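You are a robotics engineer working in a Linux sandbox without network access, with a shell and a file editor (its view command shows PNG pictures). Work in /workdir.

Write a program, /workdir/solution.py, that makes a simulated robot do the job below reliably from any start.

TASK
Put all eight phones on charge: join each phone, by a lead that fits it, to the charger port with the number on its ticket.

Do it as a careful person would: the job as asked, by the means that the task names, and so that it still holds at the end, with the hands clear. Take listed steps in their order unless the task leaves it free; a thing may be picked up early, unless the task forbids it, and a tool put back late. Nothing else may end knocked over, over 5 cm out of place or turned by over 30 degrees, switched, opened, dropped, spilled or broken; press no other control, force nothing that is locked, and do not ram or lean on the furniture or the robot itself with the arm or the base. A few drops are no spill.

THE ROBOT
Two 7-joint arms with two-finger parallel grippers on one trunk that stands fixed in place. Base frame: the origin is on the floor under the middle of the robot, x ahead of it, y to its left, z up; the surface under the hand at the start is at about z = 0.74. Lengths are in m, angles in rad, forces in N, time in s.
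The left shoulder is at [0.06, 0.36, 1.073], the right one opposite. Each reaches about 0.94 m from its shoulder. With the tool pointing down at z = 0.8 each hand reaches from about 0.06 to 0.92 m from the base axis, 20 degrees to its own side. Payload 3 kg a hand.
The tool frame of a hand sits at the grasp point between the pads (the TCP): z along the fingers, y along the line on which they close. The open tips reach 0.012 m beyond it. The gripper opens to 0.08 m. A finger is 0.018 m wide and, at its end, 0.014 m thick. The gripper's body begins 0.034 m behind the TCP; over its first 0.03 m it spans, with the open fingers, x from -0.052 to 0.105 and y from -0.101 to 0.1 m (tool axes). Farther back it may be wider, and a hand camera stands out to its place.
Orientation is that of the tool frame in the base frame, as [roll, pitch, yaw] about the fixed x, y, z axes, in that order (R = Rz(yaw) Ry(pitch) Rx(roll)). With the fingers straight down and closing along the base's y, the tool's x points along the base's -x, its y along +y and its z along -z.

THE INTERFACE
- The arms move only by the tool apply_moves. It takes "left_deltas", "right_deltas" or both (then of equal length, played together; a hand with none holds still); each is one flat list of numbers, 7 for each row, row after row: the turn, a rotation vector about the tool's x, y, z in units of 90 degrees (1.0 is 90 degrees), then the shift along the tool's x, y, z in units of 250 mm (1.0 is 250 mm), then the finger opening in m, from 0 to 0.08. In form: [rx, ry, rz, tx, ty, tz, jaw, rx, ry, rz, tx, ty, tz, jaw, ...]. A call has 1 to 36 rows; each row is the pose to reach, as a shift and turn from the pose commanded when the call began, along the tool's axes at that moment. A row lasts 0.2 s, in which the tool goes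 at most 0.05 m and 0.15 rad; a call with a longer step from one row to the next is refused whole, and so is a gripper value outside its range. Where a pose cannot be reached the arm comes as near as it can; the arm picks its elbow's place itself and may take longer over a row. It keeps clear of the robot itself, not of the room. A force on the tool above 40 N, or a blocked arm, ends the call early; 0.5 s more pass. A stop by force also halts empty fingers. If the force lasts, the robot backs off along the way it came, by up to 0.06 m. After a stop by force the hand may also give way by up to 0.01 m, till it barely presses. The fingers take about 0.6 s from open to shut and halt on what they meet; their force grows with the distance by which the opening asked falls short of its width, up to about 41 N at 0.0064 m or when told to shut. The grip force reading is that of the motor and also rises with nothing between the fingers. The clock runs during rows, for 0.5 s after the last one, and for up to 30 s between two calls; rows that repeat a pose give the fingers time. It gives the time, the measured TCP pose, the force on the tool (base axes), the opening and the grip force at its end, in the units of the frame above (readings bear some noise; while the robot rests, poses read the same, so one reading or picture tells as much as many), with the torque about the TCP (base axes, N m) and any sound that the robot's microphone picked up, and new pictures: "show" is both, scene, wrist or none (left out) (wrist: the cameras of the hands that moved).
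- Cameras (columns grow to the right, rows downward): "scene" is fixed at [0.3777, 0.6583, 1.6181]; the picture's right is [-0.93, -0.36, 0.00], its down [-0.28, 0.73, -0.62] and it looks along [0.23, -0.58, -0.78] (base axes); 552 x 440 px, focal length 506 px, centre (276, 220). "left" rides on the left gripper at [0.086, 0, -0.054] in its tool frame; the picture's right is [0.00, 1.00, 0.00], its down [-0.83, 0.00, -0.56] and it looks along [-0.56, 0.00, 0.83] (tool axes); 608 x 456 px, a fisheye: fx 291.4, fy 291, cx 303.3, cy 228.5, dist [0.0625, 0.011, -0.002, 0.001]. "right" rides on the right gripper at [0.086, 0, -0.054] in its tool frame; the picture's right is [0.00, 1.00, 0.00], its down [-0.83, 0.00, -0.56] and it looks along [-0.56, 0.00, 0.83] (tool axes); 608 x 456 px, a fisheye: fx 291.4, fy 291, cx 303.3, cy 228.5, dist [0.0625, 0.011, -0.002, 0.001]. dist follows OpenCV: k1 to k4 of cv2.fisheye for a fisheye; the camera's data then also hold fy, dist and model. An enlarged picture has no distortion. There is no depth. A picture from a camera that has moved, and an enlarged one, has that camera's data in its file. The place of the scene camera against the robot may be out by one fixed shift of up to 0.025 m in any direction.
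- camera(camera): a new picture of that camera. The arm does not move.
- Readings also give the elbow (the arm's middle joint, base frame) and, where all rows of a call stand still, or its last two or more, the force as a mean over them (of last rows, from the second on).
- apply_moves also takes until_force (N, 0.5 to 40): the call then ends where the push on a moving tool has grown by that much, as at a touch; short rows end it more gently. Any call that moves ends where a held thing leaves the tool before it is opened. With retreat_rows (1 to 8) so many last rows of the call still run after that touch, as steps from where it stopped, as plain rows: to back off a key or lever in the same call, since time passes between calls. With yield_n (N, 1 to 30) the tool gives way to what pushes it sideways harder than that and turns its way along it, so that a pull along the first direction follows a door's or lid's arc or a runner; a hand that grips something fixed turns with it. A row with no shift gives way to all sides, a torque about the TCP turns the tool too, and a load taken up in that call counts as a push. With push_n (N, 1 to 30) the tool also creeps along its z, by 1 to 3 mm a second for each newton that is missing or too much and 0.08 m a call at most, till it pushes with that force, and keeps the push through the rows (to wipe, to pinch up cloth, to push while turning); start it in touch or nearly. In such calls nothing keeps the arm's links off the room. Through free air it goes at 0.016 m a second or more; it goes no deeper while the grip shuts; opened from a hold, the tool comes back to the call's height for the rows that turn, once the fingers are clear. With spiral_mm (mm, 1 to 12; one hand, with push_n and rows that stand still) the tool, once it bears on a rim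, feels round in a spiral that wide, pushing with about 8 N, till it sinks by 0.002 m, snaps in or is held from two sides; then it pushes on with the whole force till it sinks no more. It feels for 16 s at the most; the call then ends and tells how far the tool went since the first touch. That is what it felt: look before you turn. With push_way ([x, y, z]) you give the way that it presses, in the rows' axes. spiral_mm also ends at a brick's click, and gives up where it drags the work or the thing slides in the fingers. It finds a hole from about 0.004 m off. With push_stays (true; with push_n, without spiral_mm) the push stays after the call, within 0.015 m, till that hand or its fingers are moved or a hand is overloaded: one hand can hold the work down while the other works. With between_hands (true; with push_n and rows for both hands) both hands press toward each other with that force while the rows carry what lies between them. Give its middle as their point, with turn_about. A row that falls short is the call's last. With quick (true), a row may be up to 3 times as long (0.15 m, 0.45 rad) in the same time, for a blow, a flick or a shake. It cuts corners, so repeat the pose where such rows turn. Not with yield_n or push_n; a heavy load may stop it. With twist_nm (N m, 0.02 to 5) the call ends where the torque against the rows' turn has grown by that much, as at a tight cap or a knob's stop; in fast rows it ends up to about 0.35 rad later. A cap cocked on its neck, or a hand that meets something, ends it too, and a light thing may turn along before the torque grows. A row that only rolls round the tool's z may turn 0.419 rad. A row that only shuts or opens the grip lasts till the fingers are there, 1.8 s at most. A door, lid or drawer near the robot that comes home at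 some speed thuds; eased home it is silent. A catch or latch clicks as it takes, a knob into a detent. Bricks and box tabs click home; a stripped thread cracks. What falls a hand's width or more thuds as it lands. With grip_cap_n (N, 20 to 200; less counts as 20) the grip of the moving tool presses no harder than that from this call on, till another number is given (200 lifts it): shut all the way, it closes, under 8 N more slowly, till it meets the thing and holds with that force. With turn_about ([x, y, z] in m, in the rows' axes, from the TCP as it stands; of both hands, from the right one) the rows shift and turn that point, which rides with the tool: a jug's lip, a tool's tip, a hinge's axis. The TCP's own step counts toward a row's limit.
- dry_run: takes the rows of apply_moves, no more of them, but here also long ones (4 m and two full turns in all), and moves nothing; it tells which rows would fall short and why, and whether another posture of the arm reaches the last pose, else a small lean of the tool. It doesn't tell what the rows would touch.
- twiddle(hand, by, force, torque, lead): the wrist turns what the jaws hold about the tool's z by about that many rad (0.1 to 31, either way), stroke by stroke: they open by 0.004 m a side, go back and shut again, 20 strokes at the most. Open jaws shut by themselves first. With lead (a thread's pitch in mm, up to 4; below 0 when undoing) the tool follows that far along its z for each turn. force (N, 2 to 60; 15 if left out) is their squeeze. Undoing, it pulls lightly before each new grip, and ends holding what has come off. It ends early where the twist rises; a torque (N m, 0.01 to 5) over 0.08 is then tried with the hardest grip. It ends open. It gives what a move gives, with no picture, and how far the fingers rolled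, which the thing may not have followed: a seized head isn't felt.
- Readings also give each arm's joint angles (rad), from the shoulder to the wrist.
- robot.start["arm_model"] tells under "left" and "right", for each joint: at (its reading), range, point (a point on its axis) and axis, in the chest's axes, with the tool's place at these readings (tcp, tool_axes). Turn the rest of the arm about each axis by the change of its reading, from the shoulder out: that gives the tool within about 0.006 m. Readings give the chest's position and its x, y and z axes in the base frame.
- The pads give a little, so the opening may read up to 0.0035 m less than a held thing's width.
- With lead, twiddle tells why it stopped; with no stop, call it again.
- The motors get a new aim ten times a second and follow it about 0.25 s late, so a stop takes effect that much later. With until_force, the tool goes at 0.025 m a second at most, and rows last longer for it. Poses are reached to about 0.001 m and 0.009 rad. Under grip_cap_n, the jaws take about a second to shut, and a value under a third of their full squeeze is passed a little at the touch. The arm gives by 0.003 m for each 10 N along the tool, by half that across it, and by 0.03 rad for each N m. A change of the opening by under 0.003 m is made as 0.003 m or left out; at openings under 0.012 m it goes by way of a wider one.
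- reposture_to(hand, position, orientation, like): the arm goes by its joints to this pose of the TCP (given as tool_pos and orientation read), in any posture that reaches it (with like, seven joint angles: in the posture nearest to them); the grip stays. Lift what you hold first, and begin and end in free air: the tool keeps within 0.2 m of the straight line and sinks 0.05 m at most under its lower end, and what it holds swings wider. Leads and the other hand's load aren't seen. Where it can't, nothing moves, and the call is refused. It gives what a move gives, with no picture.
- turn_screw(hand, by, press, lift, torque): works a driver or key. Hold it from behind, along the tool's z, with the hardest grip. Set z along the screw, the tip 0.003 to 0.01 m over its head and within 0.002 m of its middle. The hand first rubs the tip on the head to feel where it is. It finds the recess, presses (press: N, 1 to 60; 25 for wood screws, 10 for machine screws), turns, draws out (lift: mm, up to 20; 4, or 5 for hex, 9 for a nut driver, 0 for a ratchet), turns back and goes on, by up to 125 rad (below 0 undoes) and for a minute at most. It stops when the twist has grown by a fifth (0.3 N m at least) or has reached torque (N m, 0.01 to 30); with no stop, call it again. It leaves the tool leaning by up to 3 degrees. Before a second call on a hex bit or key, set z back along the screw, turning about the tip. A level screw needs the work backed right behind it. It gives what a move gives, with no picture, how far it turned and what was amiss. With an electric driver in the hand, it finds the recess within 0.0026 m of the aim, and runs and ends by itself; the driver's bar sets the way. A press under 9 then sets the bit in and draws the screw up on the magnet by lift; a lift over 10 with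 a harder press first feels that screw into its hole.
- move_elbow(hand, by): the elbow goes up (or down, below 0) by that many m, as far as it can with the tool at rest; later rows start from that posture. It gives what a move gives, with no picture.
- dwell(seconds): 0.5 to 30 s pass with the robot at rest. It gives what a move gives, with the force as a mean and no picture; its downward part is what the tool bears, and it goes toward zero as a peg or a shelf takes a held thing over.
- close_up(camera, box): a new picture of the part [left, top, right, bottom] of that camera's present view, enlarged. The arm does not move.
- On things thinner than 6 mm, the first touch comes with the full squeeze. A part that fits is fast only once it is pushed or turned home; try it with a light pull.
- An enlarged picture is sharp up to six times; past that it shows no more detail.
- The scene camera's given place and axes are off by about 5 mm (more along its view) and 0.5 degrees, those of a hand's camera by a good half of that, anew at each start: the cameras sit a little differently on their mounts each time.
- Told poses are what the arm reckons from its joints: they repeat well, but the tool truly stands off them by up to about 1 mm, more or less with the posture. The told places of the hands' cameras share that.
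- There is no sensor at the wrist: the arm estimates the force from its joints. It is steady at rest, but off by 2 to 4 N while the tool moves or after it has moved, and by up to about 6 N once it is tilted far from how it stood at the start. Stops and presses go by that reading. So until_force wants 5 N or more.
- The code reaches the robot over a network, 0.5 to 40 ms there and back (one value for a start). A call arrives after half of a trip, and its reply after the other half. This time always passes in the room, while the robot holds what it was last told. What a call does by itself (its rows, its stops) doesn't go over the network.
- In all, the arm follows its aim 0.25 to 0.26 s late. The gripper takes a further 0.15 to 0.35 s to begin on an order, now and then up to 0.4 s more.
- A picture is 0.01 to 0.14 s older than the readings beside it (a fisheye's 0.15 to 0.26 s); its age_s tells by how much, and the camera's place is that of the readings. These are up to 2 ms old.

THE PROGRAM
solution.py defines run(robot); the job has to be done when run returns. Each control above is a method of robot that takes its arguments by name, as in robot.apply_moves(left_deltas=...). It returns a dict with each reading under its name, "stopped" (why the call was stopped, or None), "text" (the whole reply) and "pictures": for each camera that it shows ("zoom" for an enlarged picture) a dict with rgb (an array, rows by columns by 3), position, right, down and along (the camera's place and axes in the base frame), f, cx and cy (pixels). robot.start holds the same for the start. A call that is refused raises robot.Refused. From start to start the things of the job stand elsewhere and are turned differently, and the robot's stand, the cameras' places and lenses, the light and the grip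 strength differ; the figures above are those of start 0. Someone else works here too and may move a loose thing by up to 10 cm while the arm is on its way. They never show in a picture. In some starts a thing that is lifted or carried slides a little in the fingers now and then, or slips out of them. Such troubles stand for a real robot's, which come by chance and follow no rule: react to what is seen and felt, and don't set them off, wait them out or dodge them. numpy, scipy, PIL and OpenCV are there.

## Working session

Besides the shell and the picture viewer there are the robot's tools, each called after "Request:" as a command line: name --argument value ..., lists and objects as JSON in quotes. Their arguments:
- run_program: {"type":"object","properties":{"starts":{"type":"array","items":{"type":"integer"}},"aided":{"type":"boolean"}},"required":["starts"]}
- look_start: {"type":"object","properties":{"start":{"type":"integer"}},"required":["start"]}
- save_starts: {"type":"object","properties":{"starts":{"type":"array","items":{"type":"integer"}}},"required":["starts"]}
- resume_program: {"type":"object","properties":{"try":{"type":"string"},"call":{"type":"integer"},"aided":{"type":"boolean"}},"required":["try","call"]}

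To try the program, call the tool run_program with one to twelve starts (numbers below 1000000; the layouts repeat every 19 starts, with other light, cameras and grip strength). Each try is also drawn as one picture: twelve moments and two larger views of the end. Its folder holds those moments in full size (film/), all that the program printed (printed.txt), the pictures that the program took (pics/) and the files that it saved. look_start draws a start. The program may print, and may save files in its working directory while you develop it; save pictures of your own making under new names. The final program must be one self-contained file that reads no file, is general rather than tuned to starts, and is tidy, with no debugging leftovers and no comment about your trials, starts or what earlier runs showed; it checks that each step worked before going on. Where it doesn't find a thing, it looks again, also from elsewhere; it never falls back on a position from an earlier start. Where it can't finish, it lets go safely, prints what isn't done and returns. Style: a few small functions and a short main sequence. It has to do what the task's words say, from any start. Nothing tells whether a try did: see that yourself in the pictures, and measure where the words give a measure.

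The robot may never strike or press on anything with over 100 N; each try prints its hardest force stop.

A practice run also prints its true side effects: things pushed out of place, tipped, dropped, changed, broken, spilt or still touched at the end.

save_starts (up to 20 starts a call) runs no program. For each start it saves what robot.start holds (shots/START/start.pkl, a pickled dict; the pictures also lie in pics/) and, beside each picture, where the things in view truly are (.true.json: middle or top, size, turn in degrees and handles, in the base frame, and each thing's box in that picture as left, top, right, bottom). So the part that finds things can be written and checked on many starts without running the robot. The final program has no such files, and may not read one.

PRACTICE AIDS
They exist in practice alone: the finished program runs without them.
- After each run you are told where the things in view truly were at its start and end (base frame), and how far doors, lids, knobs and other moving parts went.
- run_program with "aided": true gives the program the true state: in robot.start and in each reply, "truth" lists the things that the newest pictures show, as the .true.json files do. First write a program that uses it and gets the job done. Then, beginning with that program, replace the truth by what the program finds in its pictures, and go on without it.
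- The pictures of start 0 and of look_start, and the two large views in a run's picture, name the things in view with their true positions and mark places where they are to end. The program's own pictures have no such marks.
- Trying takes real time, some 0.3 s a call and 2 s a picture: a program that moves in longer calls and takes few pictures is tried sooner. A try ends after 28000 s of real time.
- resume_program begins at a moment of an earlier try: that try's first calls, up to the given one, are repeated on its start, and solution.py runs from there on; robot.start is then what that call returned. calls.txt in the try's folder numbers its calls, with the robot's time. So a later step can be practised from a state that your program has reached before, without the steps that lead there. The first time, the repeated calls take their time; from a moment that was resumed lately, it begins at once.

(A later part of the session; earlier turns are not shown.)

```bash
cd /workdir; cat src/c_plugs.py src/d_leads.py
```

```text
# ---------------------------------------------------------------- plugs on the table

Kind = namedtuple('Kind', 'name shade width height tip tip_width tip_height')
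WHITE, BLACK, METAL = range(3)
KINDS = [Kind('A', WHITE, 0.016, 0.008, 0.009, 0.012, 0.0045), Kind('C', WHITE, 0.012, 0.007, 0.0066, 0.0083, 0.0025),
         Kind('A', BLACK, 0.016, 0.008, 0.009, 0.012, 0.0045), Kind('round', BLACK, 0.0094, 0.0094, 0.009, 0.0055, 0.0055)]
BODY, SLEEVE = 0.012, 0.009     # half the length of a plug's body; the length of the sleeve behind it


def ring(x, width, height, bevel):
    """The corners of a bevelled cross section."""
    return [(x, a * (width / 2 - u), b * (height / 2 - v)) for a, b in product((-1, 1), (-1, 1)) for u, v in ((0, bevel), (bevel, 0))]


def shape(kind):
    """The shade and the corners of a plug's sleeve, tip and body."""
    bevel, tip_bevel = (0.0016, 0.0016) if kind.name == 'round' else (0.0011, 0.0003)
    sleeve = ring(-BODY - SLEEVE, 0.0044, 0.0044, 0.0013) + ring(-BODY, 0.0055, 0.0055, 0.0016)
    tip = [ring(x, kind.tip_width, kind.tip_height, tip_bevel) for x in (BODY - 0.0002, BODY + kind.tip - 0.0008)]
    body = [ring(side * (BODY - 0.0002 - bevel + less), kind.width - 2 * less, kind.height - 2 * less, bevel - less)
            for side in (-1, 1) for less in (0, bevel)]
    return [(kind.shade, np.array(sleeve)), (METAL, np.vstack(tip)), (kind.shade, np.vstack(body))]


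SHAPES = {kind: shape(kind) for kind in KINDS}


class Plug:
    """A plug with the middle of its body at x, y, z; if z is left out it rests on the table."""
    phone = port = None     # set once it is plugged in

    def __init__(self, kind, x, y, heading, roll=0.0, pitch=0.0, z=None):
        self.kind, self.end = kind, int(kind.name != 'A')
        self.heading, self.roll, self.pitch, self.axes = wrap(heading), wrap(2 * roll) / 2, pitch, turn(heading, pitch, roll)
        self.resting = -min((corners @ self.axes[2]).min() for _, corners in SHAPES[kind])
        self.pos = np.array([x, y, self.resting if z is None else z])
        self.tail = self.pos - (BODY + SLEEVE) * self.axes[:, 0]

    def pose(self):
        return np.array([*self.pos[:2], self.heading, self.roll, self.pitch, self.pos[2]])

    def parts(self):
        return [(shade, self.pos + corners @ self.axes.T) for shade, corners in SHAPES[self.kind]]


def match(picture, plug):
    """How well a picture's odds of white, black and metal bear out this plug."""
    parts = [(shade, picture.cells(corners)) for shade, corners in plug.parts()]
    points = np.vstack([cells for _, cells in parts])
    low, high = np.int32(points.min(0)) - 1, np.int32(points.max(0)) + 3
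    if np.any(low < 0) or np.any(high > picture.odds.shape[1:]):
        return -9.0
    fine = np.full((high - low) * 4, 3, np.uint8)
    for shade, cells in parts:
        cv2.fillConvexPoly(fine, cv2.convexHull(np.int32(((cells - low) * 4 + 1.5)[:, ::-1] * 16)), shade, shift=4)
    return sum(weight * np.sum(cv2.resize(np.float32(fine == shade), None, fx=0.25, fy=0.25, interpolation=cv2.INTER_AREA)
                               * picture.odds[shade, low[0]:high[0], low[1]:high[1]])
               for shade, weight in ((plug.kind.shade, 1), (METAL, 2))) * (picture.step * 100) ** 2


def refine(pictures, plug, free, reach, within):
    """The plug that matches the pictures best near the given one, with so many numbers of its pose set free."""
    start, units = plug.pose(), np.diag([0.001, 0.001, 0.06, 0.25, 0.08, 0.001])[:free]
    best = minimize(lambda x: -sum(match(picture, Plug(plug.kind, *start + x @ units)) for picture in pictures), np.zeros(free),
                    method='Nelder-Mead', options={'initial_simplex': reach * (np.eye(free + 1, free) - 1 / (free + 1)),
                                                   'xatol': within, 'fatol': 9, 'maxfev': 700})
    plug = Plug(plug.kind, *start + best.x @ units)
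    plug.score = -best.fun
    return plug


class Outlines:
    """A close picture's outlines, as odds that are high just inside a white, black or metal thing and low just outside."""
    step = 0.00025

    def __init__(self, view, near, blur):
        self.view, self.scale = view, np.linalg.norm(near - view.pos) / view.f / self.step
        logs = np.log(cv2.resize(np.float32(view.rgb), None, fx=self.scale, fy=self.scale, interpolation=cv2.INTER_AREA) + 8)
        tint, light, sigma = logs[..., 2] - logs[..., 0], logs[..., 1], blur / self.step
        self.odds = np.float32([-6 * sigma ** 0.7 * ndimage.gaussian_laplace(tint + gain * light, sigma) for gain in (0.7, -0.7, 0)])

    def cells(self, points):
        return ((self.view.project(points) + 0.5) * self.scale - 0.5)[..., ::-1]


def measure(views, plug):
    """How exactly a plug lies, from close pictures taken from two sides."""
    rough, sharp = ([Outlines(view, plug.pos, blur) for view in views] for blur in (0.001, 0.0003))
    guesses = [Plug(plug.kind, *plug.pose()[:3], roll, 0, plug.kind.height / 2 + 0.002)
               for roll in (0, 0.8, -0.8, 1.57)[:2 if plug.kind.name == 'round' else 4]]
    fits = [refine(sharp, refine(rough, guess, 6, 2, 0.15), 6, 0.7, 0.1) for guess in guesses]
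    seen = refine(sharp, max(fits, key=lambda fit: fit.score), 6, 0.4, 0.03)
    seen.fits = [round(float(fit.score), 2) for fit in fits]; seen.low = seen.pos[2] - seen.resting  # dev
    seen.pos[2] = seen.resting if seen.pos[2] < seen.resting + 0.0013 else seen.pos[2] + 0.0005
    return seen


class Map:
    """Pictures from one place laid out on the table's level, and what is white, black or metal there."""
    LEVEL, step = 0.003, 0.0005

    def __init__(self, views, low, high):
        self.eye, self.low = views[0].pos, np.array(low)
        self.grid = plane([0, 0, self.LEVEL], [1, 0, 0], [0, 1, 0], *(np.arange(a, b, self.step) for a, b in zip(low, high)))
        weights = [np.float32(ramp(view.inset(self.grid), 0, 40))[..., None] for view in views]
        self.rgb = sum(view.sample(self.grid) * w for view, w in zip(views, weights)) / (sum(weights) + 1e-6)
        smooth = cv2.GaussianBlur(self.rgb, (0, 0), 0.5) + 8
        top = (sum(weights)[..., 0] > 0) & on_table(self.grid)
        ratio = smooth / np.median(smooth[top], axis=0)
        tint = np.log(ratio[..., 2] / ratio[..., 0])
        wood = np.float32(top & (abs(tint) < 0.05))
        local = [cv2.blur(a, (round(0.08 / self.step),) * 2) + 0.01 for a in (wood * ratio[..., 1], wood)]
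        self.light = light = ratio[..., 1] * local[1] / local[0]
        self.covered = np.maximum(ramp(tint - np.clip(0.22 * light, 0.14, 0.31), -0.08, 0.08), 1 - ramp(light, 0.4, 0.55))
        shades = [ramp(light, 1.0, 1.5), 1 - ramp(light, 0.75, 1.0), ramp(light, 0.65, 0.9) * (1 - 0.3 * ramp(light, 1.45, 1.8))]
        self.odds = np.float32(np.where(top, 2 * np.array(shades) * self.covered - 1, -0.3))

    def cells(self, points):
        """Where points in space show in the map, as row and column."""
        rays = points - self.eye
        return (self.eye[:2] + rays[..., :2] * (self.LEVEL - self.eye[2]) / rays[..., 2:] - self.low) / self.step

    def at(self, layer, places):
        """A layer's values at places on the table."""
        cells = np.clip(np.int32((places[..., :2] - self.low) / self.step + 0.5), 0, np.array(layer.shape) - 1)
        return layer[cells[..., 0], cells[..., 1]]

    def guesses(self, shade, x, y, heading):
        """The plugs of each kind, flat or on edge and pointing either way, that fit best near a place; the likeliest first."""
        plugs = [Plug(kind, x, y, heading + flip, roll) for kind in KINDS if kind.shade == shade
                 for flip in (0, np.pi) for roll in (0, 1.57)[:1 if kind.name == 'round' else 2]]
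        return sorted((refine([self], plug, 3, 2, 0.06) for plug in plugs), key=lambda plug: -plug.score)

    def sights(self):
        """The plugs that show in the map: for each a list of what it may be, the likeliest first."""
        step = 3 * self.step
        odds = [cv2.blur(layer, (3, 3))[::3, ::3] for layer in self.odds]
        window = plane([0, 0], [1, 0], [0, 1], span(0.024, step), span(0.024, step))
        headings, found, kept = np.arange(36) * np.pi / 18, [], []
        for shade in (WHITE, BLACK):
            scores = []
            for heading in headings:
                along, across = np.moveaxis(window @ turn(heading)[:2, :2], -1, 0)
                masks = [(abs(along) < BODY) & (abs(across) < 0.005), (abs(along - BODY - 0.004) < 0.003) & (abs(across) < 0.003)]
                scores.append(sum(weight * cv2.filter2D(odds[layer], -1, np.float32(mask / mask.sum()))
                                  for layer, mask, weight in zip((shade, METAL), masks, (1, 0.5))))
            best, which = np.max(scores, axis=0), np.argmax(scores, axis=0)
            for row, col in np.argwhere((best > 0.3) & (best == ndimage.maximum_filter(best, 9))):
                x, y = self.low + np.array([row, col]) * step
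                if x < -0.04 or abs(y) > 0.175:
                    found.append(self.guesses(shade, x, y, headings[which[row, col]]))
        for guesses in sorted(found, key=lambda guesses: -guesses[0].score):
            best = guesses[0]
            if best.score > 1.9 and all(np.any(abs(((best.pos - other.pos) @ turn(other.heading))[:2]) > [0.022, 0.007]) for other, *_ in kept):
                unlike = {}
                for plug in guesses:
                    unlike.setdefault((plug.end, abs(wrap(plug.heading - best.heading)) > 1), plug)
                kept.append([plug for plug in unlike.values() if plug.score > best.score - 1])
        return kept


def on_table(points, margin=0.0):
    """Whether points lie over the table's free top."""
    x, y = points[..., 0], abs(points[..., 1])
    return (x > -0.116 + margin) & (x < 0.293 - margin) & (y < 0.485 - margin) & ((y > 0.19 + margin) | (x < -0.006 - margin))

# ---------------------------------------------------------------- leads on the table

LEAD_LENGTH, STRIDE = 0.434, 0.005
Lead = namedtuple('Lead', 'plugs path shade')   # from end 0 (the charger's) to end 1; a plug out of sight is None
Front = namedtuple('Front', 'places headings costs parents')


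class Tracer:
    """Follows the cables of one shade through a map."""
    BENDS = np.array([0, 0.06, -0.06, 0.14, -0.14, 0.25, -0.25, 0.4, -0.4, 0.6, -0.6, 0.85, -0.85])

    def __init__(self, scene, shade):
        self.scene = scene
        sigma = 0.0012 / scene.step
        bright = np.log(scene.light) * (1 if shade == WHITE else -1)
        self.layers = [ndimage.gaussian_filter(bright, sigma, order) * sigma ** sum(order)
                       for order in ((1, 0), (0, 1), (2, 0), (1, 1), (0, 2))]
        self.layers.append(np.where(on_table(scene.grid), ramp(scene.odds[shade], -0.8, 0.4), 0.85))

    def likeness(self, places, headings):
        """From 0 to 1: how much a cable seems to run through these places along these headings."""
        x, y, xx, xy, yy, shade = (self.scene.at(layer, places) for layer in self.layers)
        u, v = -np.sin(headings), np.cos(headings)
        across, along = xx * u * u + 2 * xy * u * v + yy * v * v, xx * v * v - 2 * xy * u * v + yy * u * u
        ridge = ramp(-across - 0.7 * abs(x * u + y * v) - 0.5 * abs(along), 0, 0.15) ** 0.5
        return np.maximum(ridge, 0.4 * (shade > 0.9)) * shade

    def follow(self, plug):
        """The likeliest courses of the cable that leaves a plug, stride by stride, the cheapest first."""
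        fronts = [Front(plug.tail[None, :2], np.array([plug.heading + np.pi]), np.zeros(1), [0])]
        while len(fronts) * STRIDE < 0.8 * LEAD_LENGTH:
            last = fronts[-1]
            parents = np.repeat(np.arange(len(last.costs)), len(self.BENDS))
            headings = (last.headings[:, None] + self.BENDS).ravel()
            strides = STRIDE * np.c_[np.cos(headings), np.sin(headings)]
            places = last.places[parents] + strides
            seen = (self.likeness(places, headings) + self.likeness(places - strides / 2, headings)) / 2
            costs = (last.costs[:, None] + 2.5 * self.BENDS ** 2).ravel() + 1 - seen
            order = np.argsort(costs)[:4000]
            cells = np.round(np.c_[places[order] / 0.0015, headings[order] / 0.2]) @ [1e6, 1e3, 1]
            keep = order[np.sort(np.unique(cells, return_index=True)[1])[:500]]
            fronts.append(Front(places[keep], headings[keep], costs[keep], parents[keep]))
        return fronts


def course(fronts, count, index):
    path = []
    for front in fronts[count::-1]:
        path.append(front.places[index])
        index = front.parents[index]
    return np.array(path[::-1])


def join(first, second):
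    """The cost and path of the best whole cable made of a course from each end; a stretch may be out of sight."""
    whole, best = round(LEAD_LENGTH / STRIDE), (99, 0, 0, 0, 0)
    for i, missing in product(range(10, len(first), 2), (-2, -1, 0, 1, 2, 3, 6, 12, 20, 30)):
        j = whole - i - missing
        if not 0 < j < len(second):
            continue
        a, b = (Front(*(part[:40] for part in front)) for front in (first[i], second[j]))
        gap = (b.places[None] - a.places[:, None]) @ [1, 1j] * np.exp(-1j * a.headings)[:, None]
        if missing > 3:
            fault = missing + 3 + ramp(abs(gap) - missing * STRIDE, -0.005, 0.1) * 200
        else:
            fault = ((gap.imag / 0.002) ** 2 + (gap.real / 0.004) ** 2 + 2.5 * wrap(b.headings - a.headings[:, None] - np.pi) ** 2
                     + np.log1p(((gap.real - missing * STRIDE) / 0.005) ** 2) * 2)
        total = a.costs[:, None] + b.costs + fault
        best = min(best, (total.min(), i, j, *np.unravel_index(total.argmin(), total.shape)))
    cost, i, j, m, n = best
    return cost, np.vstack([course(first, i, m), course(second, j, n)[::-1]])


def leave_table(fronts):
    """The cost and path of the best course that runs on to the rack or over an edge."""
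    totals = [front.costs + 99 * on_table(front.places, -0.01) - 0.05 * count for count, front in enumerate(fronts)]
    count = int(np.argmin([total.min() for total in totals]))
    return min(totals[count].min(), 20), course(fronts, count, totals[count].argmin())


def pair_cost(a, b, former):
    """Two plugs more likely belong together if they lie side by side, or if they did at the last look."""
    def same(old, new):
        return old and (old.port is new.port is not None or np.linalg.norm(old.pos - new.pos) < 0.01)
    return (min(np.linalg.norm(a.pos - b.pos) / 0.05 + abs(wrap(a.heading - b.heading)), 4)
            - 8 * any(same(lead.plugs[0], a) and same(lead.plugs[1], b) for lead in former))


def lead_offers(scene, shade, sights, former):
    """Each way to make a lead of one or two of the plugs seen, as (cost, the sights that it uses, lead)."""
    tracer = Tracer(scene, shade)
    index = {plug: i for i, sight in enumerate(sights) for plug in sight if plug.kind.shade == shade}
    fronts = {plug: tracer.follow(plug) for plug in index}
    loose = {plug: leave_table(fronts[plug]) for plug in index}
    offers = [(20 + cost * (not plug.phone) - 8 * plug.score, {index[plug]}, Lead((None, plug), path[::-1], shade) if plug.end
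               else Lead((plug, None), path, shade)) for plug, (cost, path) in loose.items()]
    for a, b in product(index, index):
        if a.end < b.end and index[a] != index[b] and not (a.phone and b.phone):
            cost, path = join(fronts[a], fronts[b])
            for plug, other, way in ((a, b, 1), (b, a, -1)):
                if other.phone and 22 + loose[plug][0] < cost:
                    cost, path = 22 + loose[plug][0], loose[plug][1][::way]
            offers.append((cost + pair_cost(a, b, former) - 8 * (a.score + b.score), {index[a], index[b]}, Lead((a, b), path, shade)))
    return offers


def cheapest(offers, free):
    """The cost and leads of the cheapest set of offers that uses no sight twice."""
    if not free:
        return 0, []
    choices = [cheapest(offers, free - {min(free)})]
    for cost, used, lead in offers:
        if min(free) in used and used <= free:
            rest, leads = cheapest(offers, free - used)
            choices.append((cost + rest, [lead] + leads))
    return min(choices, key=lambda choice: choice[0])


def find_leads(scene, sights, former):
    """Pair the plugs up by their cables."""
    offers = [lead_offers(scene, shade, sights, former) for shade in (WHITE, BLACK)]
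    scene.offers = offers  # dev
    return [lead for some in offers for lead in cheapest(some, {i for _, used, _ in some for i in used})[1]]


def spine(lead, step=0.0005):
    """Closely spaced points along a lead, through the bodies of its plugs."""
    first, last = ([(plug.pos + 0.009 * plug.axes[:, 0])[:2]] if plug and not plug.phone else [] for plug in lead.plugs)
    path = np.vstack([*first, lead.path, *last])
    reach = np.r_[0, np.cumsum(np.linalg.norm(np.diff(path, axis=0), axis=1))]
    return np.column_stack([np.interp(np.arange(0, max(reach[-1], 3 * step), step), reach, part) for part in path.T])


def burdens(scene, leads):
    """How often each lead passes under another: the lower cable's sheen is broken at a crossing."""
    spines, breaks = [spine(lead) for lead in leads], []
    for lead, points in zip(leads, spines):
        ahead = np.gradient(ndimage.gaussian_filter1d(points, 4, axis=0, mode='nearest'), axis=0)
        aside = ahead[:, ::-1] * [1, -1] / np.linalg.norm(ahead, axis=1, keepdims=True)
        sheen = np.log([scene.at(scene.light, points + aside * by) for by in span(0.0005, 0.0005)])
        sheen = sheen.max(0) if lead.shade == WHITE else -sheen.min(0)
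        breaks.append(ndimage.grey_closing(sheen, 60) - sheen)
    under = np.zeros(len(leads))
    for i, j in combinations(range(len(leads)), 2):
        gaps, nearest = cKDTree(spines[j]).query(spines[i])
        for (zone,) in ndimage.find_objects(ndimage.label(gaps < 0.004)[0]):
            if gaps[zone].min() < 0.001:
                middle, half = zone.start + gaps[zone].argmin(), (zone.stop - zone.start) // 2 + 4
                mine, other = (breaks[k][max(at - half, 0):at + half + 1].max() for k, at in ((i, middle), (j, nearest[middle])))
                share = ramp(np.log((mine + 0.01) / (other + 0.01)), -0.5, 0.5)
                under[[i, j]] += share, 1 - share
    return under
```

```bash
cd /workdir; cat src/e_plan.py src/f_hands.py
```

```text
# ---------------------------------------------------------------- where the hand can grip

# What stands in the hand's way, each as (front, half its width, top): the plugs in the lower row, the lower step,
# the plugs in the upper row, the upper step, the charger with its plugs, the wall.
OBSTACLES = [(-0.04, 0.14, 0.04), (-0.003, 0.186, 0.04), (0.06, 0.14, 0.09), (0.097, 0.186, 0.09), (0.185, 0.186, 0.2), (0.325, 9, 9)]
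GRIPPER = np.array([a + 1j * b for a in (-0.026, 0.026) for b in span(0.102, 0.0085)]
                   + [a + 1j * b for a in np.linspace(-0.105, 0.052, 18) for b in (-0.017, 0.017)])
FINGERS = np.array([a + 1j * b for a in (-0.009, 0.009) for b in (-0.028, 0.028)])
GRIP_AT = -0.002        # where the fingers take a plug, from the middle of its body
CHANCE = np.random.default_rng(0)
Pull = namedtuple('Pull', 'cost place yaw goal goal_yaw')


def hand_fits(arm, places, yaws, height=FINGER_TIP, margin=0.005):
    """Whether the upright hand can stand at this height over these places, turned to these yaws."""
    places, yaws = np.asarray(places), wrap(np.asarray(yaws))
    fits = (abs(places - arm.shoulder) > NEAR) & (arm.side * yaws > -2.7) & (arm.side * yaws < 1.9)
    for outline, bottom in ((GRIPPER, height + 0.034), (FINGERS, height - FINGER_TIP)):
        points = places[..., None] + np.exp(1j * yaws)[..., None] * outline
        x, y = points.real + margin, abs(points.imag) - margin
        for front, half_width, top in OBSTACLES:
            fits = fits & ~((x > front) & (y < half_width) & (top > bottom)).any(-1)
    return fits


def grip_yaw(arm, place, heading):
    """The yaw at which the hand can close on a thing that lies along heading: ahead if it can be, else facing about."""
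    yaws = wrap(heading + np.add.outer([0, np.pi], [0, 0.12, -0.12, 0.24, -0.24, 0.36, -0.36, 0.48, -0.48]).ravel())
    return next(iter(yaws[hand_fits(arm, place, yaws)]), None)


class Table:
    """What lies on an arm's side of the rack. Anchors are the plugged-in ends of leads whose other end is still loose."""

    def __init__(self, arm, scene, anchors, former):
        sights = scene.sights()
        self.arm, self.scene, self.plugs = arm, scene, [sight[0] for sight in sights]
        self.leads = find_leads(scene, sights + [[anchor] for anchor in anchors], former)

    def crowded(self, plug):
        """Whether another plug lies where the fingers would go."""
        others = [flat(p.pos) + np.exp(1j * p.heading) * (a + 0.5j * b * p.kind.width) for p in self.plugs
                  for a in span(0.018, 0.006) for b in (-1, 1) if np.linalg.norm(p.pos - plug.pos) > 0.007]
        others = (np.array(others) - flat(plug.pos)) * np.exp(-1j * plug.heading)
        return np.any((abs(others.real - GRIP_AT) < 0.011) & (abs(others.imag) < plug.kind.width / 2 + 0.017))

    def clutter(self, path, plugs):
        """A map of what lies on the table, apart from this stretch of cable and these plugs."""
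        own = np.zeros(self.scene.light.shape, np.uint8)
        bodies = [(plug.pos + np.outer([-0.012, 0.014], plug.axes[:, 0]), 0.024) for plug in plugs if plug]
        for points, width in [(spot(path), 0.008)] + bodies:
            cv2.polylines(own, [np.int32((points[:, :2] - self.scene.low)[:, ::-1] / Map.step)], False, 1, round(width / Map.step))
        return np.float32(np.where(on_table(self.scene.grid), self.scene.covered * (1 - own), 0))

    def crowding(self, path, plugs):
        """A map of how bad each place is to leave a plug at."""
        clutter, grid = self.clutter(path, plugs), self.scene.grid
        near = cv2.GaussianBlur(cv2.resize(clutter, None, fx=0.25, fy=0.25, interpolation=cv2.INTER_AREA), (0, 0), 7)
        return (25 * cv2.resize(near, clutter.shape[::-1])
                + 10 * ~on_table(grid, 0.012) + 2 * ~on_table(grid, 0.035) + 0.5 * ~on_table(grid, 0.06))

    def cable_grips(self, path, lead):
        """Where the fingers can take a cable that runs along path: (cost, length up to there, place, yaw)."""
        clutter, grips = self.clutter(path, lead.plugs), []
        pads = np.add.outer(span(0.011, 0.001), 1j * span(0.022, 0.001))
        for i in range(10, min(len(path) - 3, 60), 2):
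            place, heading = path[i], wrap(2 * np.angle(path[i + 2] - path[i - 2])) / 2
            yaw = grip_yaw(self.arm, place, heading)
            if yaw is not None and on_table(spot(place), 0.01):
                own = (np.r_[path[:i - 6], path[i + 7:]] - place) * np.exp(-1j * yaw)
                cost = min(0.3 * self.scene.at(clutter, spot(place + pads * np.exp(1j * yaw))).sum(), 20)
                cost += 10 * np.any((abs(own.real) < 0.011) & (abs(own.imag) < 0.023)) + 3 * abs(np.sin(yaw - heading))
                grips.append((cost + 8 * i * STRIDE + 0.6 * CHANCE.random(), i * STRIDE - 0.009, place, yaw))
        return grips

    def faults(self, plug, length, goals, crowding):
        """How badly a plug will lie once its cable, held at this length from it, is pulled to each of the goals."""
        away = flat(plug.pos) - goals
        places = np.where(abs(away) > length, goals + away * length / abs(away), flat(plug.pos))
        headings = plug.heading + wrap(np.angle(away) - plug.heading) * ramp(abs(away) - length, 0, 0.04)
        return (self.scene.at(crowding, spot(places)) + 6 * ~hand_fits(self.arm, places, headings)
                + 2 * ~hand_fits(self.arm, places, headings, margin=0.025))

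    def plan_pull(self, lead, end):
        """How to pull a lead by its cable so that the plug at this end comes to lie free; None if there is no way."""
        plug, other = lead.plugs[end], lead.plugs[1 - end]
        path, pulls = flat(spine(lead, STRIDE))[::1 - 2 * end], []
        goals = flat(plane([0, 0], [1, 0], [0, self.arm.side], np.arange(-0.1, 0.25, 0.02), np.arange(0.18, 0.48, 0.02))).ravel()
        crowdings = [self.crowding(path[:30], [plug]), self.crowding(path, lead.plugs)]
        for cost, length, place, yaw in self.cable_grips(path, lead):
            twist = wrap(np.angle((flat(plug.pos) - goals) / (flat(plug.pos) - place)))
            yaws, rest = yaw + np.clip(twist, -0.9, 0.9), LEAD_LENGTH + BODY + SLEEVE - length
            cost += 4 * abs(goals - place) + 3 * ramp(abs(twist), 0.9, 1.6) + self.faults(plug, length, goals, crowdings[length > 0.13])
            cost += 99 * (abs(flat(plug.pos) - goals) < length + 0.025) + 99 * (abs(twist) > 1.6)
            for share in (0.33, 0.67, 1):
                cost += 99 * ~hand_fits(self.arm, place + share * (goals - place), yaw + share * (yaws - yaw))
            if other and other.phone:
                cost += 99 * (np.linalg.norm(spot(goals) - other.port + [2 * BODY + SLEEVE, 0, 0], axis=1) > rest - 0.04)
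            elif other:
                cost += 0.5 * self.faults(other, rest + BODY + SLEEVE, goals, crowdings[1])
            pulls.append(Pull(cost.min(), place, yaw, goals[cost.argmin()], yaws[cost.argmin()]))
        return min((pull for pull in pulls if pull.cost < 90), key=lambda pull: pull.cost, default=None)

    def free_pose(self, lead, end, about=False):
        """A free place and the hand's yaw for putting this end of a lead down, within its cable's reach."""
        plug, other, arm = lead.plugs[end], lead.plugs[1 - end], self.arm
        places, heading = flat(self.scene.grid[::20, ::20]).ravel(), arm.side * 1.0 * bool(other and other.phone)
        crowding, yaw = self.crowding(flat(spine(lead, STRIDE))[::1 - 2 * end][:30], [plug]), wrap(heading + np.pi * about)
        cost = self.scene.at(crowding, spot(places)) + 5 * abs(places - 0.06 - 0.35j * arm.side) + 0.3 * CHANCE.random(len(places))
        cost += 99 * ~hand_fits(arm, places, heading, margin=0.015) + 99 * ~hand_fits(arm, places, yaw)
        if other:
            apart = np.linalg.norm(spot(places) - (other.port if other.phone else other.pos), axis=1)
            cost += 3 * abs(apart - (0.36 if other.phone else 0.2)) + 50 * ramp(apart, 0.39, 0.45)
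        return places[np.argmin(cost)], yaw

# ---------------------------------------------------------------- handling

GAP = 0.0025    # between an open finger and the plug


def look_down(arm):
    """A map of this arm's side of the table."""
    arm.jaw = 0.03
    arm.rise(0.18)
    arm.move(np.array([0.11, arm.side * 0.335, 0.39]), tool_axes(0, -0.35), rest=2)
    arm.unwind()
    arm.go(np.array([0.11, arm.side * 0.335, 0.39]), tool_axes(0, -0.35))
    xs, ys = (-0.21, 0.045, 0.3), np.sort(arm.side * np.array([-0.03, 0.27, 0.57]))
    views = [arm.look(plane([0, 0, 0], [1, 0, 0], [0, 1, 0], xs[i:i + 2], ys[j:j + 2]), 0.004) for i in (0, 1) for j in (0, 1)]
    arm.views = views  # dev
    return Map(views, [xs[0], ys[0]], [xs[2], ys[2]])


def hover(arm, place, axes):
    """Bring the hand over a place on the table."""
    if arm.pos[2] > 0.17:
        arm.go(spot(place, 0.16), axes)
    arm.go(spot(place, 0.06), axes, rest=2)


def touch_down(arm, pos, axes):
    """Lower the hand to a place on the table, slowly and by feel at the end."""
    arm.go(pos + 0.016 * UP, axes, step=0.02)
    arm.move(pos, axes, until_force=7, rest=1)


def let_go(arm):
    """Open the fingers a little and draw the hand straight up."""
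    arm.grip(min(arm.width + 0.005, 0.08))
    arm.move(arm.pos + 0.045 * UP, step=0.02)


def inspect(arm, plug, yaw):
    """Look at a plug from close by, aslant and then from behind; gives how exactly it lies."""
    place, views = flat(plug.pos), []
    asides = place + 1j * np.exp(1j * yaw) * arm.side * np.array([0.08, -0.08, 0.05, -0.05, 0.025, -0.025, 0])
    for where in (asides[np.argmax(hand_fits(arm, asides, yaw, 0.06))], place):
        hover(arm, where, tool_axes(yaw))
        views.append(arm.look(plug.pos, 0.04))
    seen = measure(views, plug)
    note('pair', *views, plug, seen); print('close', seen.kind.name, seen.kind.shade, 'at', seen.pos, 'd', (1e3 * (seen.pos - plug.pos)).round(1), 'hd %.2f yaw %.2f roll %.2f pitch %.2f low %.1f score %.2f' % (seen.heading, yaw, seen.roll, seen.pitch, seen.low * 1e3, seen.score), seen.fits)  # dev
    if seen.score < 0.2 or abs(flat(seen.pos) - place) > 0.012:
        raise Failed('the plug is no longer where it was seen')
    return seen


def topple(arm, plug, yaw):
    """Tip over a plug that stands on edge: one closing finger sweeps across its top."""
    arm.jaw = 0.04
    touch_down(arm, plug.pos + 0.012 * np.sign(plug.roll) * turn(plug.heading)[:, 1] + (FINGER_TIP + 0.002) * UP, tool_axes(yaw))
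    arm.grip(0.013)
    note('topple', arm.look(plug.pos, 0.03)); print('toppled')  # dev
    let_go(arm)


def take_plug(arm, plug, yaw, lean):
    """Grip a plug and raise it; gives its tip's place in the tool frame, and the hand's lean that holds it level."""
    about = np.pi * (abs(wrap(yaw - plug.heading)) > np.pi / 2)
    pitch = 0 if about else np.clip(lean + plug.pitch, -0.35 * ramp(plug.pos[0], 0.2, 0.12), lean + 0.05)
    skew, width = abs(wrap(yaw + about - plug.heading)), np.ptp(plug.parts()[2][1] @ turn(plug.heading)[:, 1])
    arm.jaw = width / np.cos(skew) + 0.018 * np.tan(skew) + 2 * GAP
    axes, middle = tool_axes(yaw, pitch), plug.pos + GRIP_AT * plug.axes[:, 0]
    depth = min(plug.kind.height / 2, middle[2] - 0.0006 - 0.009 * abs(np.sin(pitch)))
    pos = middle + (depth - FINGER_TIP) * axes[:, 2]
    touch_down(arm, pos, axes)
    print('down', (1e3 * (arm.pos - pos)).round(1), arm.reply['stopped'] is not None, 'depth %.1f' % (1e3 * depth))  # dev
    if arm.pos[2] > pos[2] + depth + 0.0008:
        raise Failed('a finger came down on something')
    opening = arm.jaw
    arm.grip(0)
    print('width %.1f of %.1f' % (1e3 * arm.width, 1e3 * width))  # dev
    if arm.width > width + 0.0002:      # a cable has got in between: grip above it
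        arm.grip(opening)
        arm.move(pos + depth * UP, axes, rest=1)
        arm.grip(0)
        print('again %.1f' % (1e3 * arm.width))  # dev
    if not min(width, plug.kind.width) - 0.0026 < arm.width < width + 0.0002:
        raise Failed('the fingers did not close on the plug alone')
    tip = (plug.pos + (BODY + plug.kind.tip) * plug.axes[:, 0] - arm.pos) @ tool_axes(plug.heading, pitch) * [1, 0, 1]
    arm.go(arm.pos + 0.02 * UP - 0.003 * plug.axes[:, 0], step=0.01)
    return tip, pitch - plug.pitch


def take_cable(arm, place, yaw):
    """Pinch a cable that lies on the table."""
    arm.jaw = 0.015
    hover(arm, place, tool_axes(yaw))
    touch_down(arm, spot(place, FINGER_TIP + 0.0002), tool_axes(yaw))
    arm.grip(0)
    print('cable', round(arm.pos[2], 4), arm.width)  # dev
    if not 0.0006 < arm.width < 0.0035:
        raise Failed('the fingers did not close on the cable alone')


def drag(arm, pull):
    """Pull a lead along the table by its cable."""
    note('drag', *pull[1:]); print('drag', np.round(pull, 3))  # dev
    take_cable(arm, pull.place, pull.yaw)
    arm.go(spot(pull.place, 0.025), step=0.012)
    arm.go(spot(pull.goal, 0.025), tool_axes(pull.goal_yaw), step=0.02)
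    arm.move(spot(pull.goal, 0.016), until_force=7, rest=1)
    let_go(arm)


def put_down(arm, place, yaw, lean=0.0):
    """Lay what the hand holds on the table."""
    print('put', np.round(place, 3), round(yaw, 2), round(lean, 2))  # dev
    axes = tool_axes(yaw, np.clip(lean, 0, 0.14))
    arm.rise(0.06)
    arm.go(spot(place, np.clip(arm.pos[2], 0.06, 0.14)), axes, step=0.025)
    touch_down(arm, spot(place, 0.0145), axes)
    let_go(arm)


def lean_for(arm, port):
    """How far the hand has to lean forward to reach a port."""
    return 0.14 * (abs(flat(port) - arm.shoulder) > FAR)


def insert(arm, kind, tip, port, axes):
    """Carry the held plug to a port and push it home; gives whether it snapped in."""
    at_face, y = port - axes @ tip, abs(arm.pos[1])
    arm.go(arm.pos + [-0.012, -arm.side * 0.005, 0.035], step=0.02)
    arm.go(np.array([min(arm.pos[0], 0.12), arm.side * min(y, max(y - 0.05, 0.32)), 0.14]), step=0.03)
    arm.go(spot(flat(at_face) - 0.021, max(at_face[2] + 0.025, 0.12)), axes, step=0.03)
    arm.go(at_face + [-0.013, 0, 0.02], axes, step=0.03)
    arm.move(at_face - [0.009, 0, 0], axes, until_force=10, rest=2)
    view = arm.look(arm.pos + arm.axes @ [-0.006, 0, 0.008], 0.026)
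    seen, score = find_port(view, port, kind.name)
    note('port', view, kind, arm.pos, arm.axes, tip, port); print('port', (1e3 * (seen - port)).round(1), round(score, 2), (1e3 * (arm.pos - at_face)).round(1), arm.width)  # dev
    if np.linalg.norm(arm.pos - at_face + [0.009, 0, 0]) > 0.003:
        return False
    if kind.name != 'A' and score > 0.15 and np.linalg.norm(seen - port) < 0.0025:
        at_face += seen - port
    arm.go(at_face - [0.003, 0, 0], axes, step=0.003)
    arm.heard('snap')
    for force in (22, 12):
        arm.move(at_face + [kind.tip + 0.012, 0, 0], axes, until_force=force, step=0.001)
        print('push', arm.reply['stopped'] is not None, (1e3 * (arm.pos - at_face)).round(1), arm.force.round(0), arm.sounds)  # dev
        if arm.heard('snap'):
            return True
    note('stuck', arm.look(arm.pos + arm.axes @ [-0.006, 0, 0.008], 0.026))  # dev
    arm.move(at_face - [0.012, 0, 0], axes, step=0.003)
    return False


def leave_rack(arm):
    """Lift what the hand holds clear of the rack and the charger."""
    arm.go(np.array([min(arm.pos[0], 0.17), arm.pos[1], max(arm.pos[2], 0.13)]), step=0.02)


def plug_in(arm, table, lead, end, port, yaw):
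    """Push this end of a lead into port, or else lay it better for that; gives whether it went in."""
    plug, least = inspect(arm, lead.plugs[end], yaw), lean_for(arm, port)
    yaw = grip_yaw(arm, flat(plug.pos), plug.heading)
    if yaw is None:
        raise Failed('the hand has no room at the plug')
    about, roll = abs(wrap(yaw - plug.heading)) > np.pi / 2, abs(plug.roll) * (plug.kind.name != 'round')
    if roll > 0.9:
        topple(arm, plug, yaw)
        return False
    tip, lean = take_plug(arm, plug, yaw, least)
    if not about and roll < 0.15 and least - (0.25 if end else 0.06) < lean < 0.35:
        if insert(arm, plug.kind, tip, port, tool_axes(0, lean)):
            let_go(arm)
            note('done', arm.look(port - [0.02, 0, 0], 0.04))  # dev
            return True
        print(f'the {plug.kind.name} plug did not snap in')
        leave_rack(arm)
    put_down(arm, *table.free_pose(lead, end, about), lean * (not about))
    return False


def unplug(arm, plug):
    """Grip a plug that sits in its port and draw it out."""
    axes, middle = tool_axes(0, lean_for(arm, plug.port)), plug.port + [GRIP_AT - BODY - 0.001, 0, 0.008]
    arm.jaw = plug.kind.width + 2 * GAP
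    arm.go(spot(flat(middle) - 0.012, 0.2), axes)
    arm.go(middle + 0.02 * UP, axes, step=0.03)
    arm.move(middle, axes, until_force=8, rest=1)
    arm.grip(0)
    if abs(arm.width - plug.kind.width + 0.0012) > 0.0015:
        raise Failed('the fingers did not close on the plug in its port')
    arm.move(arm.pos - [0.02, 0, 0], step=0.002, rest=1)
    if not arm.heard('pop'):
        raise Failed('the plug did not come out')


def fetch_back(arm, table, lead, end):
    """Draw a lead out by this end, so that its other end comes back on to the table."""
    plug = lead.plugs[end]
    print('fetch back', end, bool(plug.phone))  # dev
    if plug.phone:
        unplug(arm, plug)
        plug.phone.plugs[end] = None
    else:
        grips = table.cable_grips(flat(spine(lead, STRIDE))[::1 - 2 * end], lead)
        if not grips:
            raise Failed('a cable offers no place to grip it')
        take_cable(arm, *min(grips, key=lambda grip: grip[0])[2:])
    leave_rack(arm)
    arm.go(np.array([0.08, arm.side * 0.62, 0.33]), tool_axes(), step=0.025)
    put_down(arm, *table.free_pose(lead._replace(plugs=[p if p is plug else None for p in lead.plugs]), end))
```

```bash
cd /workdir; cat src/g_job.py src/dev_log.py src/dev_main.py src/x_exp10.py lg.py dv.py show.py
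```

```text
# ---------------------------------------------------------------- the job

STEPS = 36      # the most looks and moves spent on one side


class Phone:
    """A phone, the ports for the two ends of its lead, and the plugs that sit in them."""

    def __init__(self, number, kind, port):
        self.number, self.kinds = int(number), ('A', kind)
        self.ports, self.plugs = (CHARGER_PORTS[number - 1], port), [None, None]


def find_phones(arm, numbers):
    """The phones on this arm's side, in the order that keeps finished leads away from open ports."""
    phones = []
    slots = [4, 0, 1, 5] if arm.side > 0 else [7, 3, 2, 6]
    arm.go(SLOTS[slots[0]] + [-0.05, 0, 0.15], tool_axes())
    for slot in slots:
        arm.go(SLOTS[slot] + [-0.05, 0, 0.06], tool_axes(), rest=2)
        view = arm.look(SLOTS[slot] + 0.006 * UP, 0.03)
        finds = {name: find_port(view, SLOTS[slot] + height * UP, name) for name, height in PORT_HEIGHTS.items()}
        name = 'C' if finds['C'][1] > max(finds['round'][1], 0.27) else 'round'
        note('phone', view, slot); print('phone', numbers[slot], name, finds[name][0], [round(float(f[1]), 2) for f in finds.values()])  # dev
        phones.append(Phone(numbers[slot], name, finds[name][0]))
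    return phones


def check_ports(arm, phones):
    """Look at the ports that ought to hold a plug, and strike off the plugs of those that stand empty."""
    arm.jaw = 0.08
    arm.rise(0.18)
    arm.move(np.array([-0.02, arm.side * 0.08, 0.2]), tool_axes(0, 0.2), rest=2)
    for phone, end in product(phones, (0, 1)):
        view = arm.look(phone.ports[end], 0.025)
        seen, score = find_port(view, phone.ports[end], phone.kinds[end])
        note('check', view, phone.ports[end], phone.kinds[end], bool(phone.plugs[end])); print('check', phone.number, end, bool(phone.plugs[end]), round(score, 2), seen - phone.ports[end])  # dev


def survey(arm, phones, former):
    """Look at the table and make out the leads on it."""
    scene, anchors = look_down(arm), []
    for phone in phones:
        for plug in filter(None, [] if all(phone.plugs) else phone.plugs):
            anchors.append(Plug(plug.kind, *scene.low + scene.cells(plug.port - [BODY, 0, 0]) * scene.step, 0))
            anchors[-1].phone, anchors[-1].port, anchors[-1].score = phone, plug.port, 20
    table = Table(arm, scene, anchors, former)
    note('over', arm.side, arm.views, table.plugs, table.leads, anchors, former)  # dev
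    print('leads', round(arm.reply['time']), [(''.join('-' if not p else p.kind.name[0] + '!' * int(abs(p.roll) > 1) + '*' * bool(p.phone) for p in l.plugs), round(next(c for o in scene.offers for c, _, m in o if m is l) + 8 * sum(p.score for p in l.plugs if p))) for l in table.leads], len(table.plugs))  # dev
    return table


def tries_at(plug, tried):
    """How often a plug has been tried where it lies now."""
    return sum(abs(flat(plug.pos) - place) < 0.012 for place in tried)


def choose(table, phones, tried):
    """The lead to work on, its end to plug in next, and the phone it is for: begun leads first, then those on top."""
    waiting, choices = [phone for phone in phones if not any(phone.plugs)], []
    for lead, burden in zip(table.leads, burdens(table.scene, table.leads)):
        anchor = next((plug for plug in lead.plugs if plug and plug.phone), None)
        fitting = [phone for phone in waiting if phone.kinds[1] == ('C', 'round')[lead.shade]]
        cost = 3 * burden + 1.5 * sum(tries_at(plug, tried) for plug in lead.plugs if plug)
        if anchor:
            choices.append((-9, lead, 1 - anchor.end, anchor.phone))
        elif fitting and all(lead.plugs):
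            plug = lead.plugs[0]
            awkward = table.crowded(plug) or grip_yaw(table.arm, flat(plug.pos), plug.heading) is None
            choices.append((cost + awkward + 0.7 * waiting.index(fitting[0]), lead, 0, fitting[0]))
        elif fitting:
            choices.append((cost + 2.5, lead, lead.plugs.index(None), fitting[0]))
    print('choices', [round(float(c[0]), 1) for c in choices])  # dev
    if not choices:
        raise Failed('no lead for the remaining phones is in sight')
    return min(choices, key=lambda choice: choice[0])[1:]


def advance(arm, table, lead, end, phone, tried):
    """Plug in this end of a lead, or else lay it out so that this can be done; each try at one place takes another way."""
    plug, other = lead.plugs[end], lead.plugs[1 - end]
    tries = tries_at(plug or other, tried)
    tried.append(flat((plug or other).pos))
    yaw = grip_yaw(arm, flat(plug.pos), plug.heading) if plug and on_table(plug.pos, 0.006) else None
    pull = table.plan_pull(lead, end) if plug and (yaw is None or tries or table.crowded(plug)) else None
    ways = (['grip'] * (yaw is not None) + ['pull'] * bool(pull))[::-1 if pull and table.crowded(plug) else 1]
    ways += ways + ['fetch']
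    way = ways[tries % len(ways)]
    print('way', way, ways, tries, plug and plug.pos, plug and round(plug.heading, 2))  # dev
    if way == 'pull':
        drag(arm, pull)
    elif way == 'fetch':
        fetch_back(arm, table, lead, 1 - end)
    elif plug_in(arm, table, lead, end, phone.ports[end], yaw):
        plug.phone, plug.port, phone.plugs[end] = phone, phone.ports[end], plug
        tried.clear()
        print('== in', phone.number, end, round(arm.reply['time']))  # dev


def charge_side(arm, phones):
    """Connect these phones, looking at the table anew before each step."""
    leads, tried = [], []
    for _ in range(STEPS):
        try:
            table = survey(arm, phones, leads)
            leads = table.leads
            advance(arm, table, *choose(table, phones, tried), tried)
        except Failed as failure:
            print(f'{failure}; looking again')
            let_go(arm)
        if arm.heard('pop') or all(all(phone.plugs) for phone in phones):
            check_ports(arm, phones)
        if all(all(phone.plugs) for phone in phones):
            break
        if _ > DEV_STEPS: break  # dev
    rackview(arm)  # dev


def run(robot):
    arms = [Arm(robot, 'left'), Arm(robot, 'right')]
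    locate_rack(arms)
    numbers = calibrate(arms)
    save_state(arms, numbers)  # dev
    for arm in arms:
        phones = find_phones(arm, numbers)
        charge_side(arm, phones)
        park(arm)
        undone = [phone.number for phone in phones if not all(phone.plugs)]
        if undone:
            print(f'Not on charge: tickets {undone}')

# ================= development only
import pickle, json, time, copy
np.set_printoptions(precision=4, suppress=True, linewidth=170)
LOG = []
DEV_STEPS = 20
_zooms = [0]
_vinit = View.__init__
def _vi(self, picture, arm):
    _vinit(self, picture, arm); self.index = _zooms[0]; _zooms[0] += 1
View.__init__ = _vi
View.__getstate__ = lambda self: {k: v for k, v in self.__dict__.items() if k != 'rgb'}
def note(tag, *data):
    LOG.append((tag,) + tuple(copy.deepcopy(d) if isinstance(d, (list, Plug)) and not (isinstance(d, list) and d and isinstance(d[0], View)) else d for d in data))
    with open('out.txt', 'a') as f: f.write('#%d ' % (len(LOG) - 1) if tag in ('over', 'port') else '')
def dump():
    class P(pickle.Pickler):
        def persistent_id(self, o):
            if isinstance(o, View): return ('view', {k: v for k, v in o.__dict__.items() if k != 'rgb'})
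            if isinstance(o, Kind): return ('kind', KINDS.index(o))
            if isinstance(o, Lead): return ('lead', tuple(o))
            if isinstance(o, Phone): return ('phone', o.number)
            if type(o).__module__ == View.__module__ and hasattr(o, '__dict__') and not isinstance(o, type):
                return ('obj', type(o).__name__, {k: v for k, v in o.__dict__.items() if k not in ('robot', 'lens', 'reply')})
    with open('log.pkl', 'wb') as f: P(f).dump(LOG)
Kind.__deepcopy__ = lambda self, memo: self
_out = []
def print(*a):
    _out.append(' '.join(str(x) for x in a))
    with open('out.txt', 'a') as f: f.write(_out[-1] + '\n')
def save_state(arms, extra=None):
    pickle.dump(([(a.origin, a.frame, a.mount_error, a.mount_pos, a.mount_axes, {k: v for k, v in a.lens.items()}) for a in arms], extra), open('state.pkl', 'wb'))
def load_state(robot, run):
    st, extra = pickle.load(open('/workdir/runs/%s/state.pkl' % run, 'rb')); arms = []
    for name, (o, f, e, mp, ma, lens) in zip(('left', 'right'), st):
        a = Arm.__new__(Arm); a.robot, a.name, a.side = robot, name, 1 if name == 'left' else -1
        a.reply, a.lens, a.mount_error, a.mount_pos, a.mount_axes = robot.start, lens, e, mp, ma
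        a.sounds = []; a.posture = [0.056, -0.356, -0.014, 2.199, -0.005, 1.299, 0.044]; a.use_frame(o, f); a.jaw = round(a.width, 3); arms.append(a)
    return arms, extra
def rackview(arm):
    arm.rise(0.22)
    arm.move(np.array([0.12, arm.side * 0.1, 0.36]), tool_axes(0, -0.25), rest=2)
    note('rackview', arm.look([[x, arm.side * y, z] for x, z in ((-0.14, 0), (0.23, 0.14)) for y in (-0.06, 0.25)]))
_play = Arm.play
def _p(self, rows, **o):
    r = _play(self, rows, **o); _calls[0] += 1
    hs = [l for l in r['text'].splitlines() if l.startswith('heard') and 'snap' not in l]
    if hs or (r['stopped'] and not o): print('  !!', round(r['time'], 1), self.name, self.pos, r['stopped'], hs)
    return r
_calls = [0]
Arm.play = _p
_run = run
def run(robot):
    try: _run(robot)
    finally: dump()

def roll_hold(arm, yaw, angle, back=False):
    place = flat(arm.pos); a = abs(angle)
    z = max(0.02 + 0.02 * np.sin(a), 0.101 * np.sin(a) - 0.034 * np.cos(a) + 0.014)
    arm.go(spot(place, max(z, arm.pos[2])), step=0.02)
    arm.go(spot(place, max(z, arm.pos[2])), tool_axes(yaw, 0, angle), rest=2)
    if back:
        arm.go(spot(place, max(z, arm.pos[2])), tool_axes(yaw)); touch_down(arm, spot(place, 0.016), tool_axes(yaw))
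    else: arm.go(spot(place, z), rest=2)
    arm.grip(0.025); note('drop', arm.look(spot(place, 0.01), 0.04))
    arm.move(arm.pos + 0.04 * UP); arm.go(spot(place, 0.12), tool_axes(yaw))

def setup(robot, run, side, done):
    arms, numbers = load_state(robot, run); arm = arms[side < 0]
    slots = [4, 0, 1, 5] if arm.side > 0 else [7, 3, 2, 6]
    phones = [Phone(numbers[s], 'round' if numbers[s] in (2, 6) else 'C', SLOTS[s] + UP * (0.0077 if numbers[s] in (2, 6) else 0.0053)) for s in slots]
    for ph in phones:
        for e in range(done.get(ph.number, 0)):
            p = Plug(KINDS[2 * (ph.kinds[1] == 'round') + e], 0, 0, 0); p.phone, p.port, ph.plugs[e] = ph, ph.ports[e], p
    return arms, arm, phones

def run(robot):
    try:
        arms, arm, phones = setup(robot, '020_start0', 1, {4: 2, 3: 2, 1: 1})
        for angle in (0.9, 0.9, -0.5, -0.5, 0.3, None):
            table = survey(arm, phones, []); lead, end, phone = choose(table, phones, [])
            plug = lead.plugs[end]; yaw = grip_yaw(arm, flat(plug.pos), plug.heading)
            plug = inspect(arm, plug, yaw); yaw = grip_yaw(arm, flat(plug.pos), plug.heading)
            if angle is None: break
            take_plug(arm, plug, yaw, 0); print('TWIST', angle); roll_hold(arm, yaw, angle)
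    finally: dump()
import sys,re,glob
# compact log: one line per step
for r in sys.argv[1:]:
  for d in sorted(glob.glob(f'/workdir/runs/{r}'+('' if 'start' in r else '_*'))):
    print('#####',d.split('/')[-1]); line=''
    for l in open(d+'/out.txt'):
        l=l.strip(); m=re.match(r'(#\d+) leads (\d+) (\[.*\]) (\d+)',l)
        if m:
            print(line); line=f"{m[1]} t{m[2]} "+','.join(re.findall(r"'([^']*)'",m[3]))
        elif l.startswith(('phone','choices','down','check')): 
            if l.startswith('down') and 'True' in l: line+=' dn'+re.findall(r'-?[\d.]+',l)[2]
            if l.startswith('check'): line+=' ck'+l.split()[3]
        elif l.startswith('way'):
            m=re.search(r'\] \d+ \[ ?(\S+) +(\S+) .*\] (\S+)',l); line+=' '+l.split()[1].upper()+(f'({float(m[1]):.2f},{float(m[2]):.2f},{m[3]})' if m else '')
        elif l.startswith('close'):
            m=re.search(r'hd (\S+) yaw (\S+) roll (\S+) pitch (\S+) low (\S+) score (\S+)',l); sk=float(m[2])-float(m[1])
            line+=f' {l.split()[1][0]}'+(f' sk{sk:.1f}' if abs(sk)>.06 else '')+(f' r{m[3]}' if abs(float(m[3]))>.06 else '')+(f' p{m[4]}' if abs(float(m[4]))>.06 else '')+(f' low{m[5]}' if abs(float(m[5]))>1.3 else '')+(f' s{m[6]}' if float(m[6])<.6 else '')
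        elif l.startswith('width'): line+=' w'+l.split()[1]
        elif ' port ' in l and l.startswith('#'): line+=' '+l.split()[0]
        elif l.startswith('push'):
            if 'snap' not in l: line+=' NOSNAP'+re.findall(r'\[([^\]]*)\]',l)[0].split()[0]
        elif l.startswith('drag'):
            v=[complex(a.replace(' ','')) for a in re.findall(r'-?[\d.]+ *[+-][\d.]+ *j',l)]; line+=f' c{v[0].real:.0f} {v[1].real:.2f},{v[1].imag:.2f}>{v[3].real:.2f},{v[3].imag:.2f}'
        elif l.startswith('cable'): line+=' cw'+str(round(float(l.split()[2])*1e3,1))
        elif l.startswith('== in'): line+=' IN'+''.join(l.split()[2:4])
        elif l.startswith('put'): line+=' put'
        else: line+=' | '+l.replace('; looking again','').replace('the fingers did not close on','no grip on')[:110]
    print(line)
from show import *
# dv.py run:idx,idx ... -> tiles
ims=[];lab=[]
k=float(sys.argv[1]); cols=int(sys.argv[2])
for a in sys.argv[3:]:
    r,ix=a.split(':'); L=load(R(r))
    for n in map(int,ix.split(',')):
        e=L[n]
        if e[0]=='over':
            d=next((x for x in L[n+1:n+3] if x[0] in ('drag','over')),None); d=d if d and d[0]=='drag' else None
            ims.append(draw(omap(e),e[3],[getattr(l,'path',l) for l in e[4]]+([S.spot(np.array([d[1],d[3]]))] if d else []),scale=0.6*k,marks=[S.spot(d[1])] if d else []))
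        else: ims.append(up(e[1],k))
        lab.append(f'{r[-2:]}:{n}')
tile(ims,cols,labels=lab)
from dplugs import *
import sys
S.note=lambda *a:None
def omap(e,step=0.0005):
    ys=np.sort(e[1]*np.array([0.1 if len(e)<7 else -0.03,0.57])); return S.Map(e[2],[-0.21,ys[0]],[0.3,ys[1]])
def up(v,k=1.0): return np.ascontiguousarray(cv2.resize(bgr(v.rgb)[::-1,::-1],None,fx=k,fy=k,interpolation=cv2.INTER_AREA))
def R(name): return sorted(glob.glob(f'/workdir/runs/{name}'+('' if 'start' in name else '*')))[0]
if __name__=='__main__':
    L=load(R(sys.argv[1])); tags=sys.argv[2].split(','); ims=[]; lab=[]
    k=float(sys.argv[4]) if len(sys.argv)>4 else 0.7
    lo,hi=(map(int,sys.argv[5].split(':')) if len(sys.argv)>5 else (0,9999))
    for n,e in enumerate(L):
        if e[0] not in tags or not lo<=n<hi: continue
        if e[0]=='over':
            d=next((x for x in L[n+1:n+3] if x[0] in ('drag','over')),None); d=d if d and d[0]=='drag' else None
            ims.append(draw(omap(e),e[3],[getattr(l,'path',l) for l in e[4]]+([S.spot(np.array([d[1],d[3]]))] if d else []),scale=0.6*k,marks=[S.spot(d[1])] if d else []))
        else: ims.append(up(e[1],k))
        lab.append(n)
    tile(ims,int(sys.argv[3]),labels=lab)
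```

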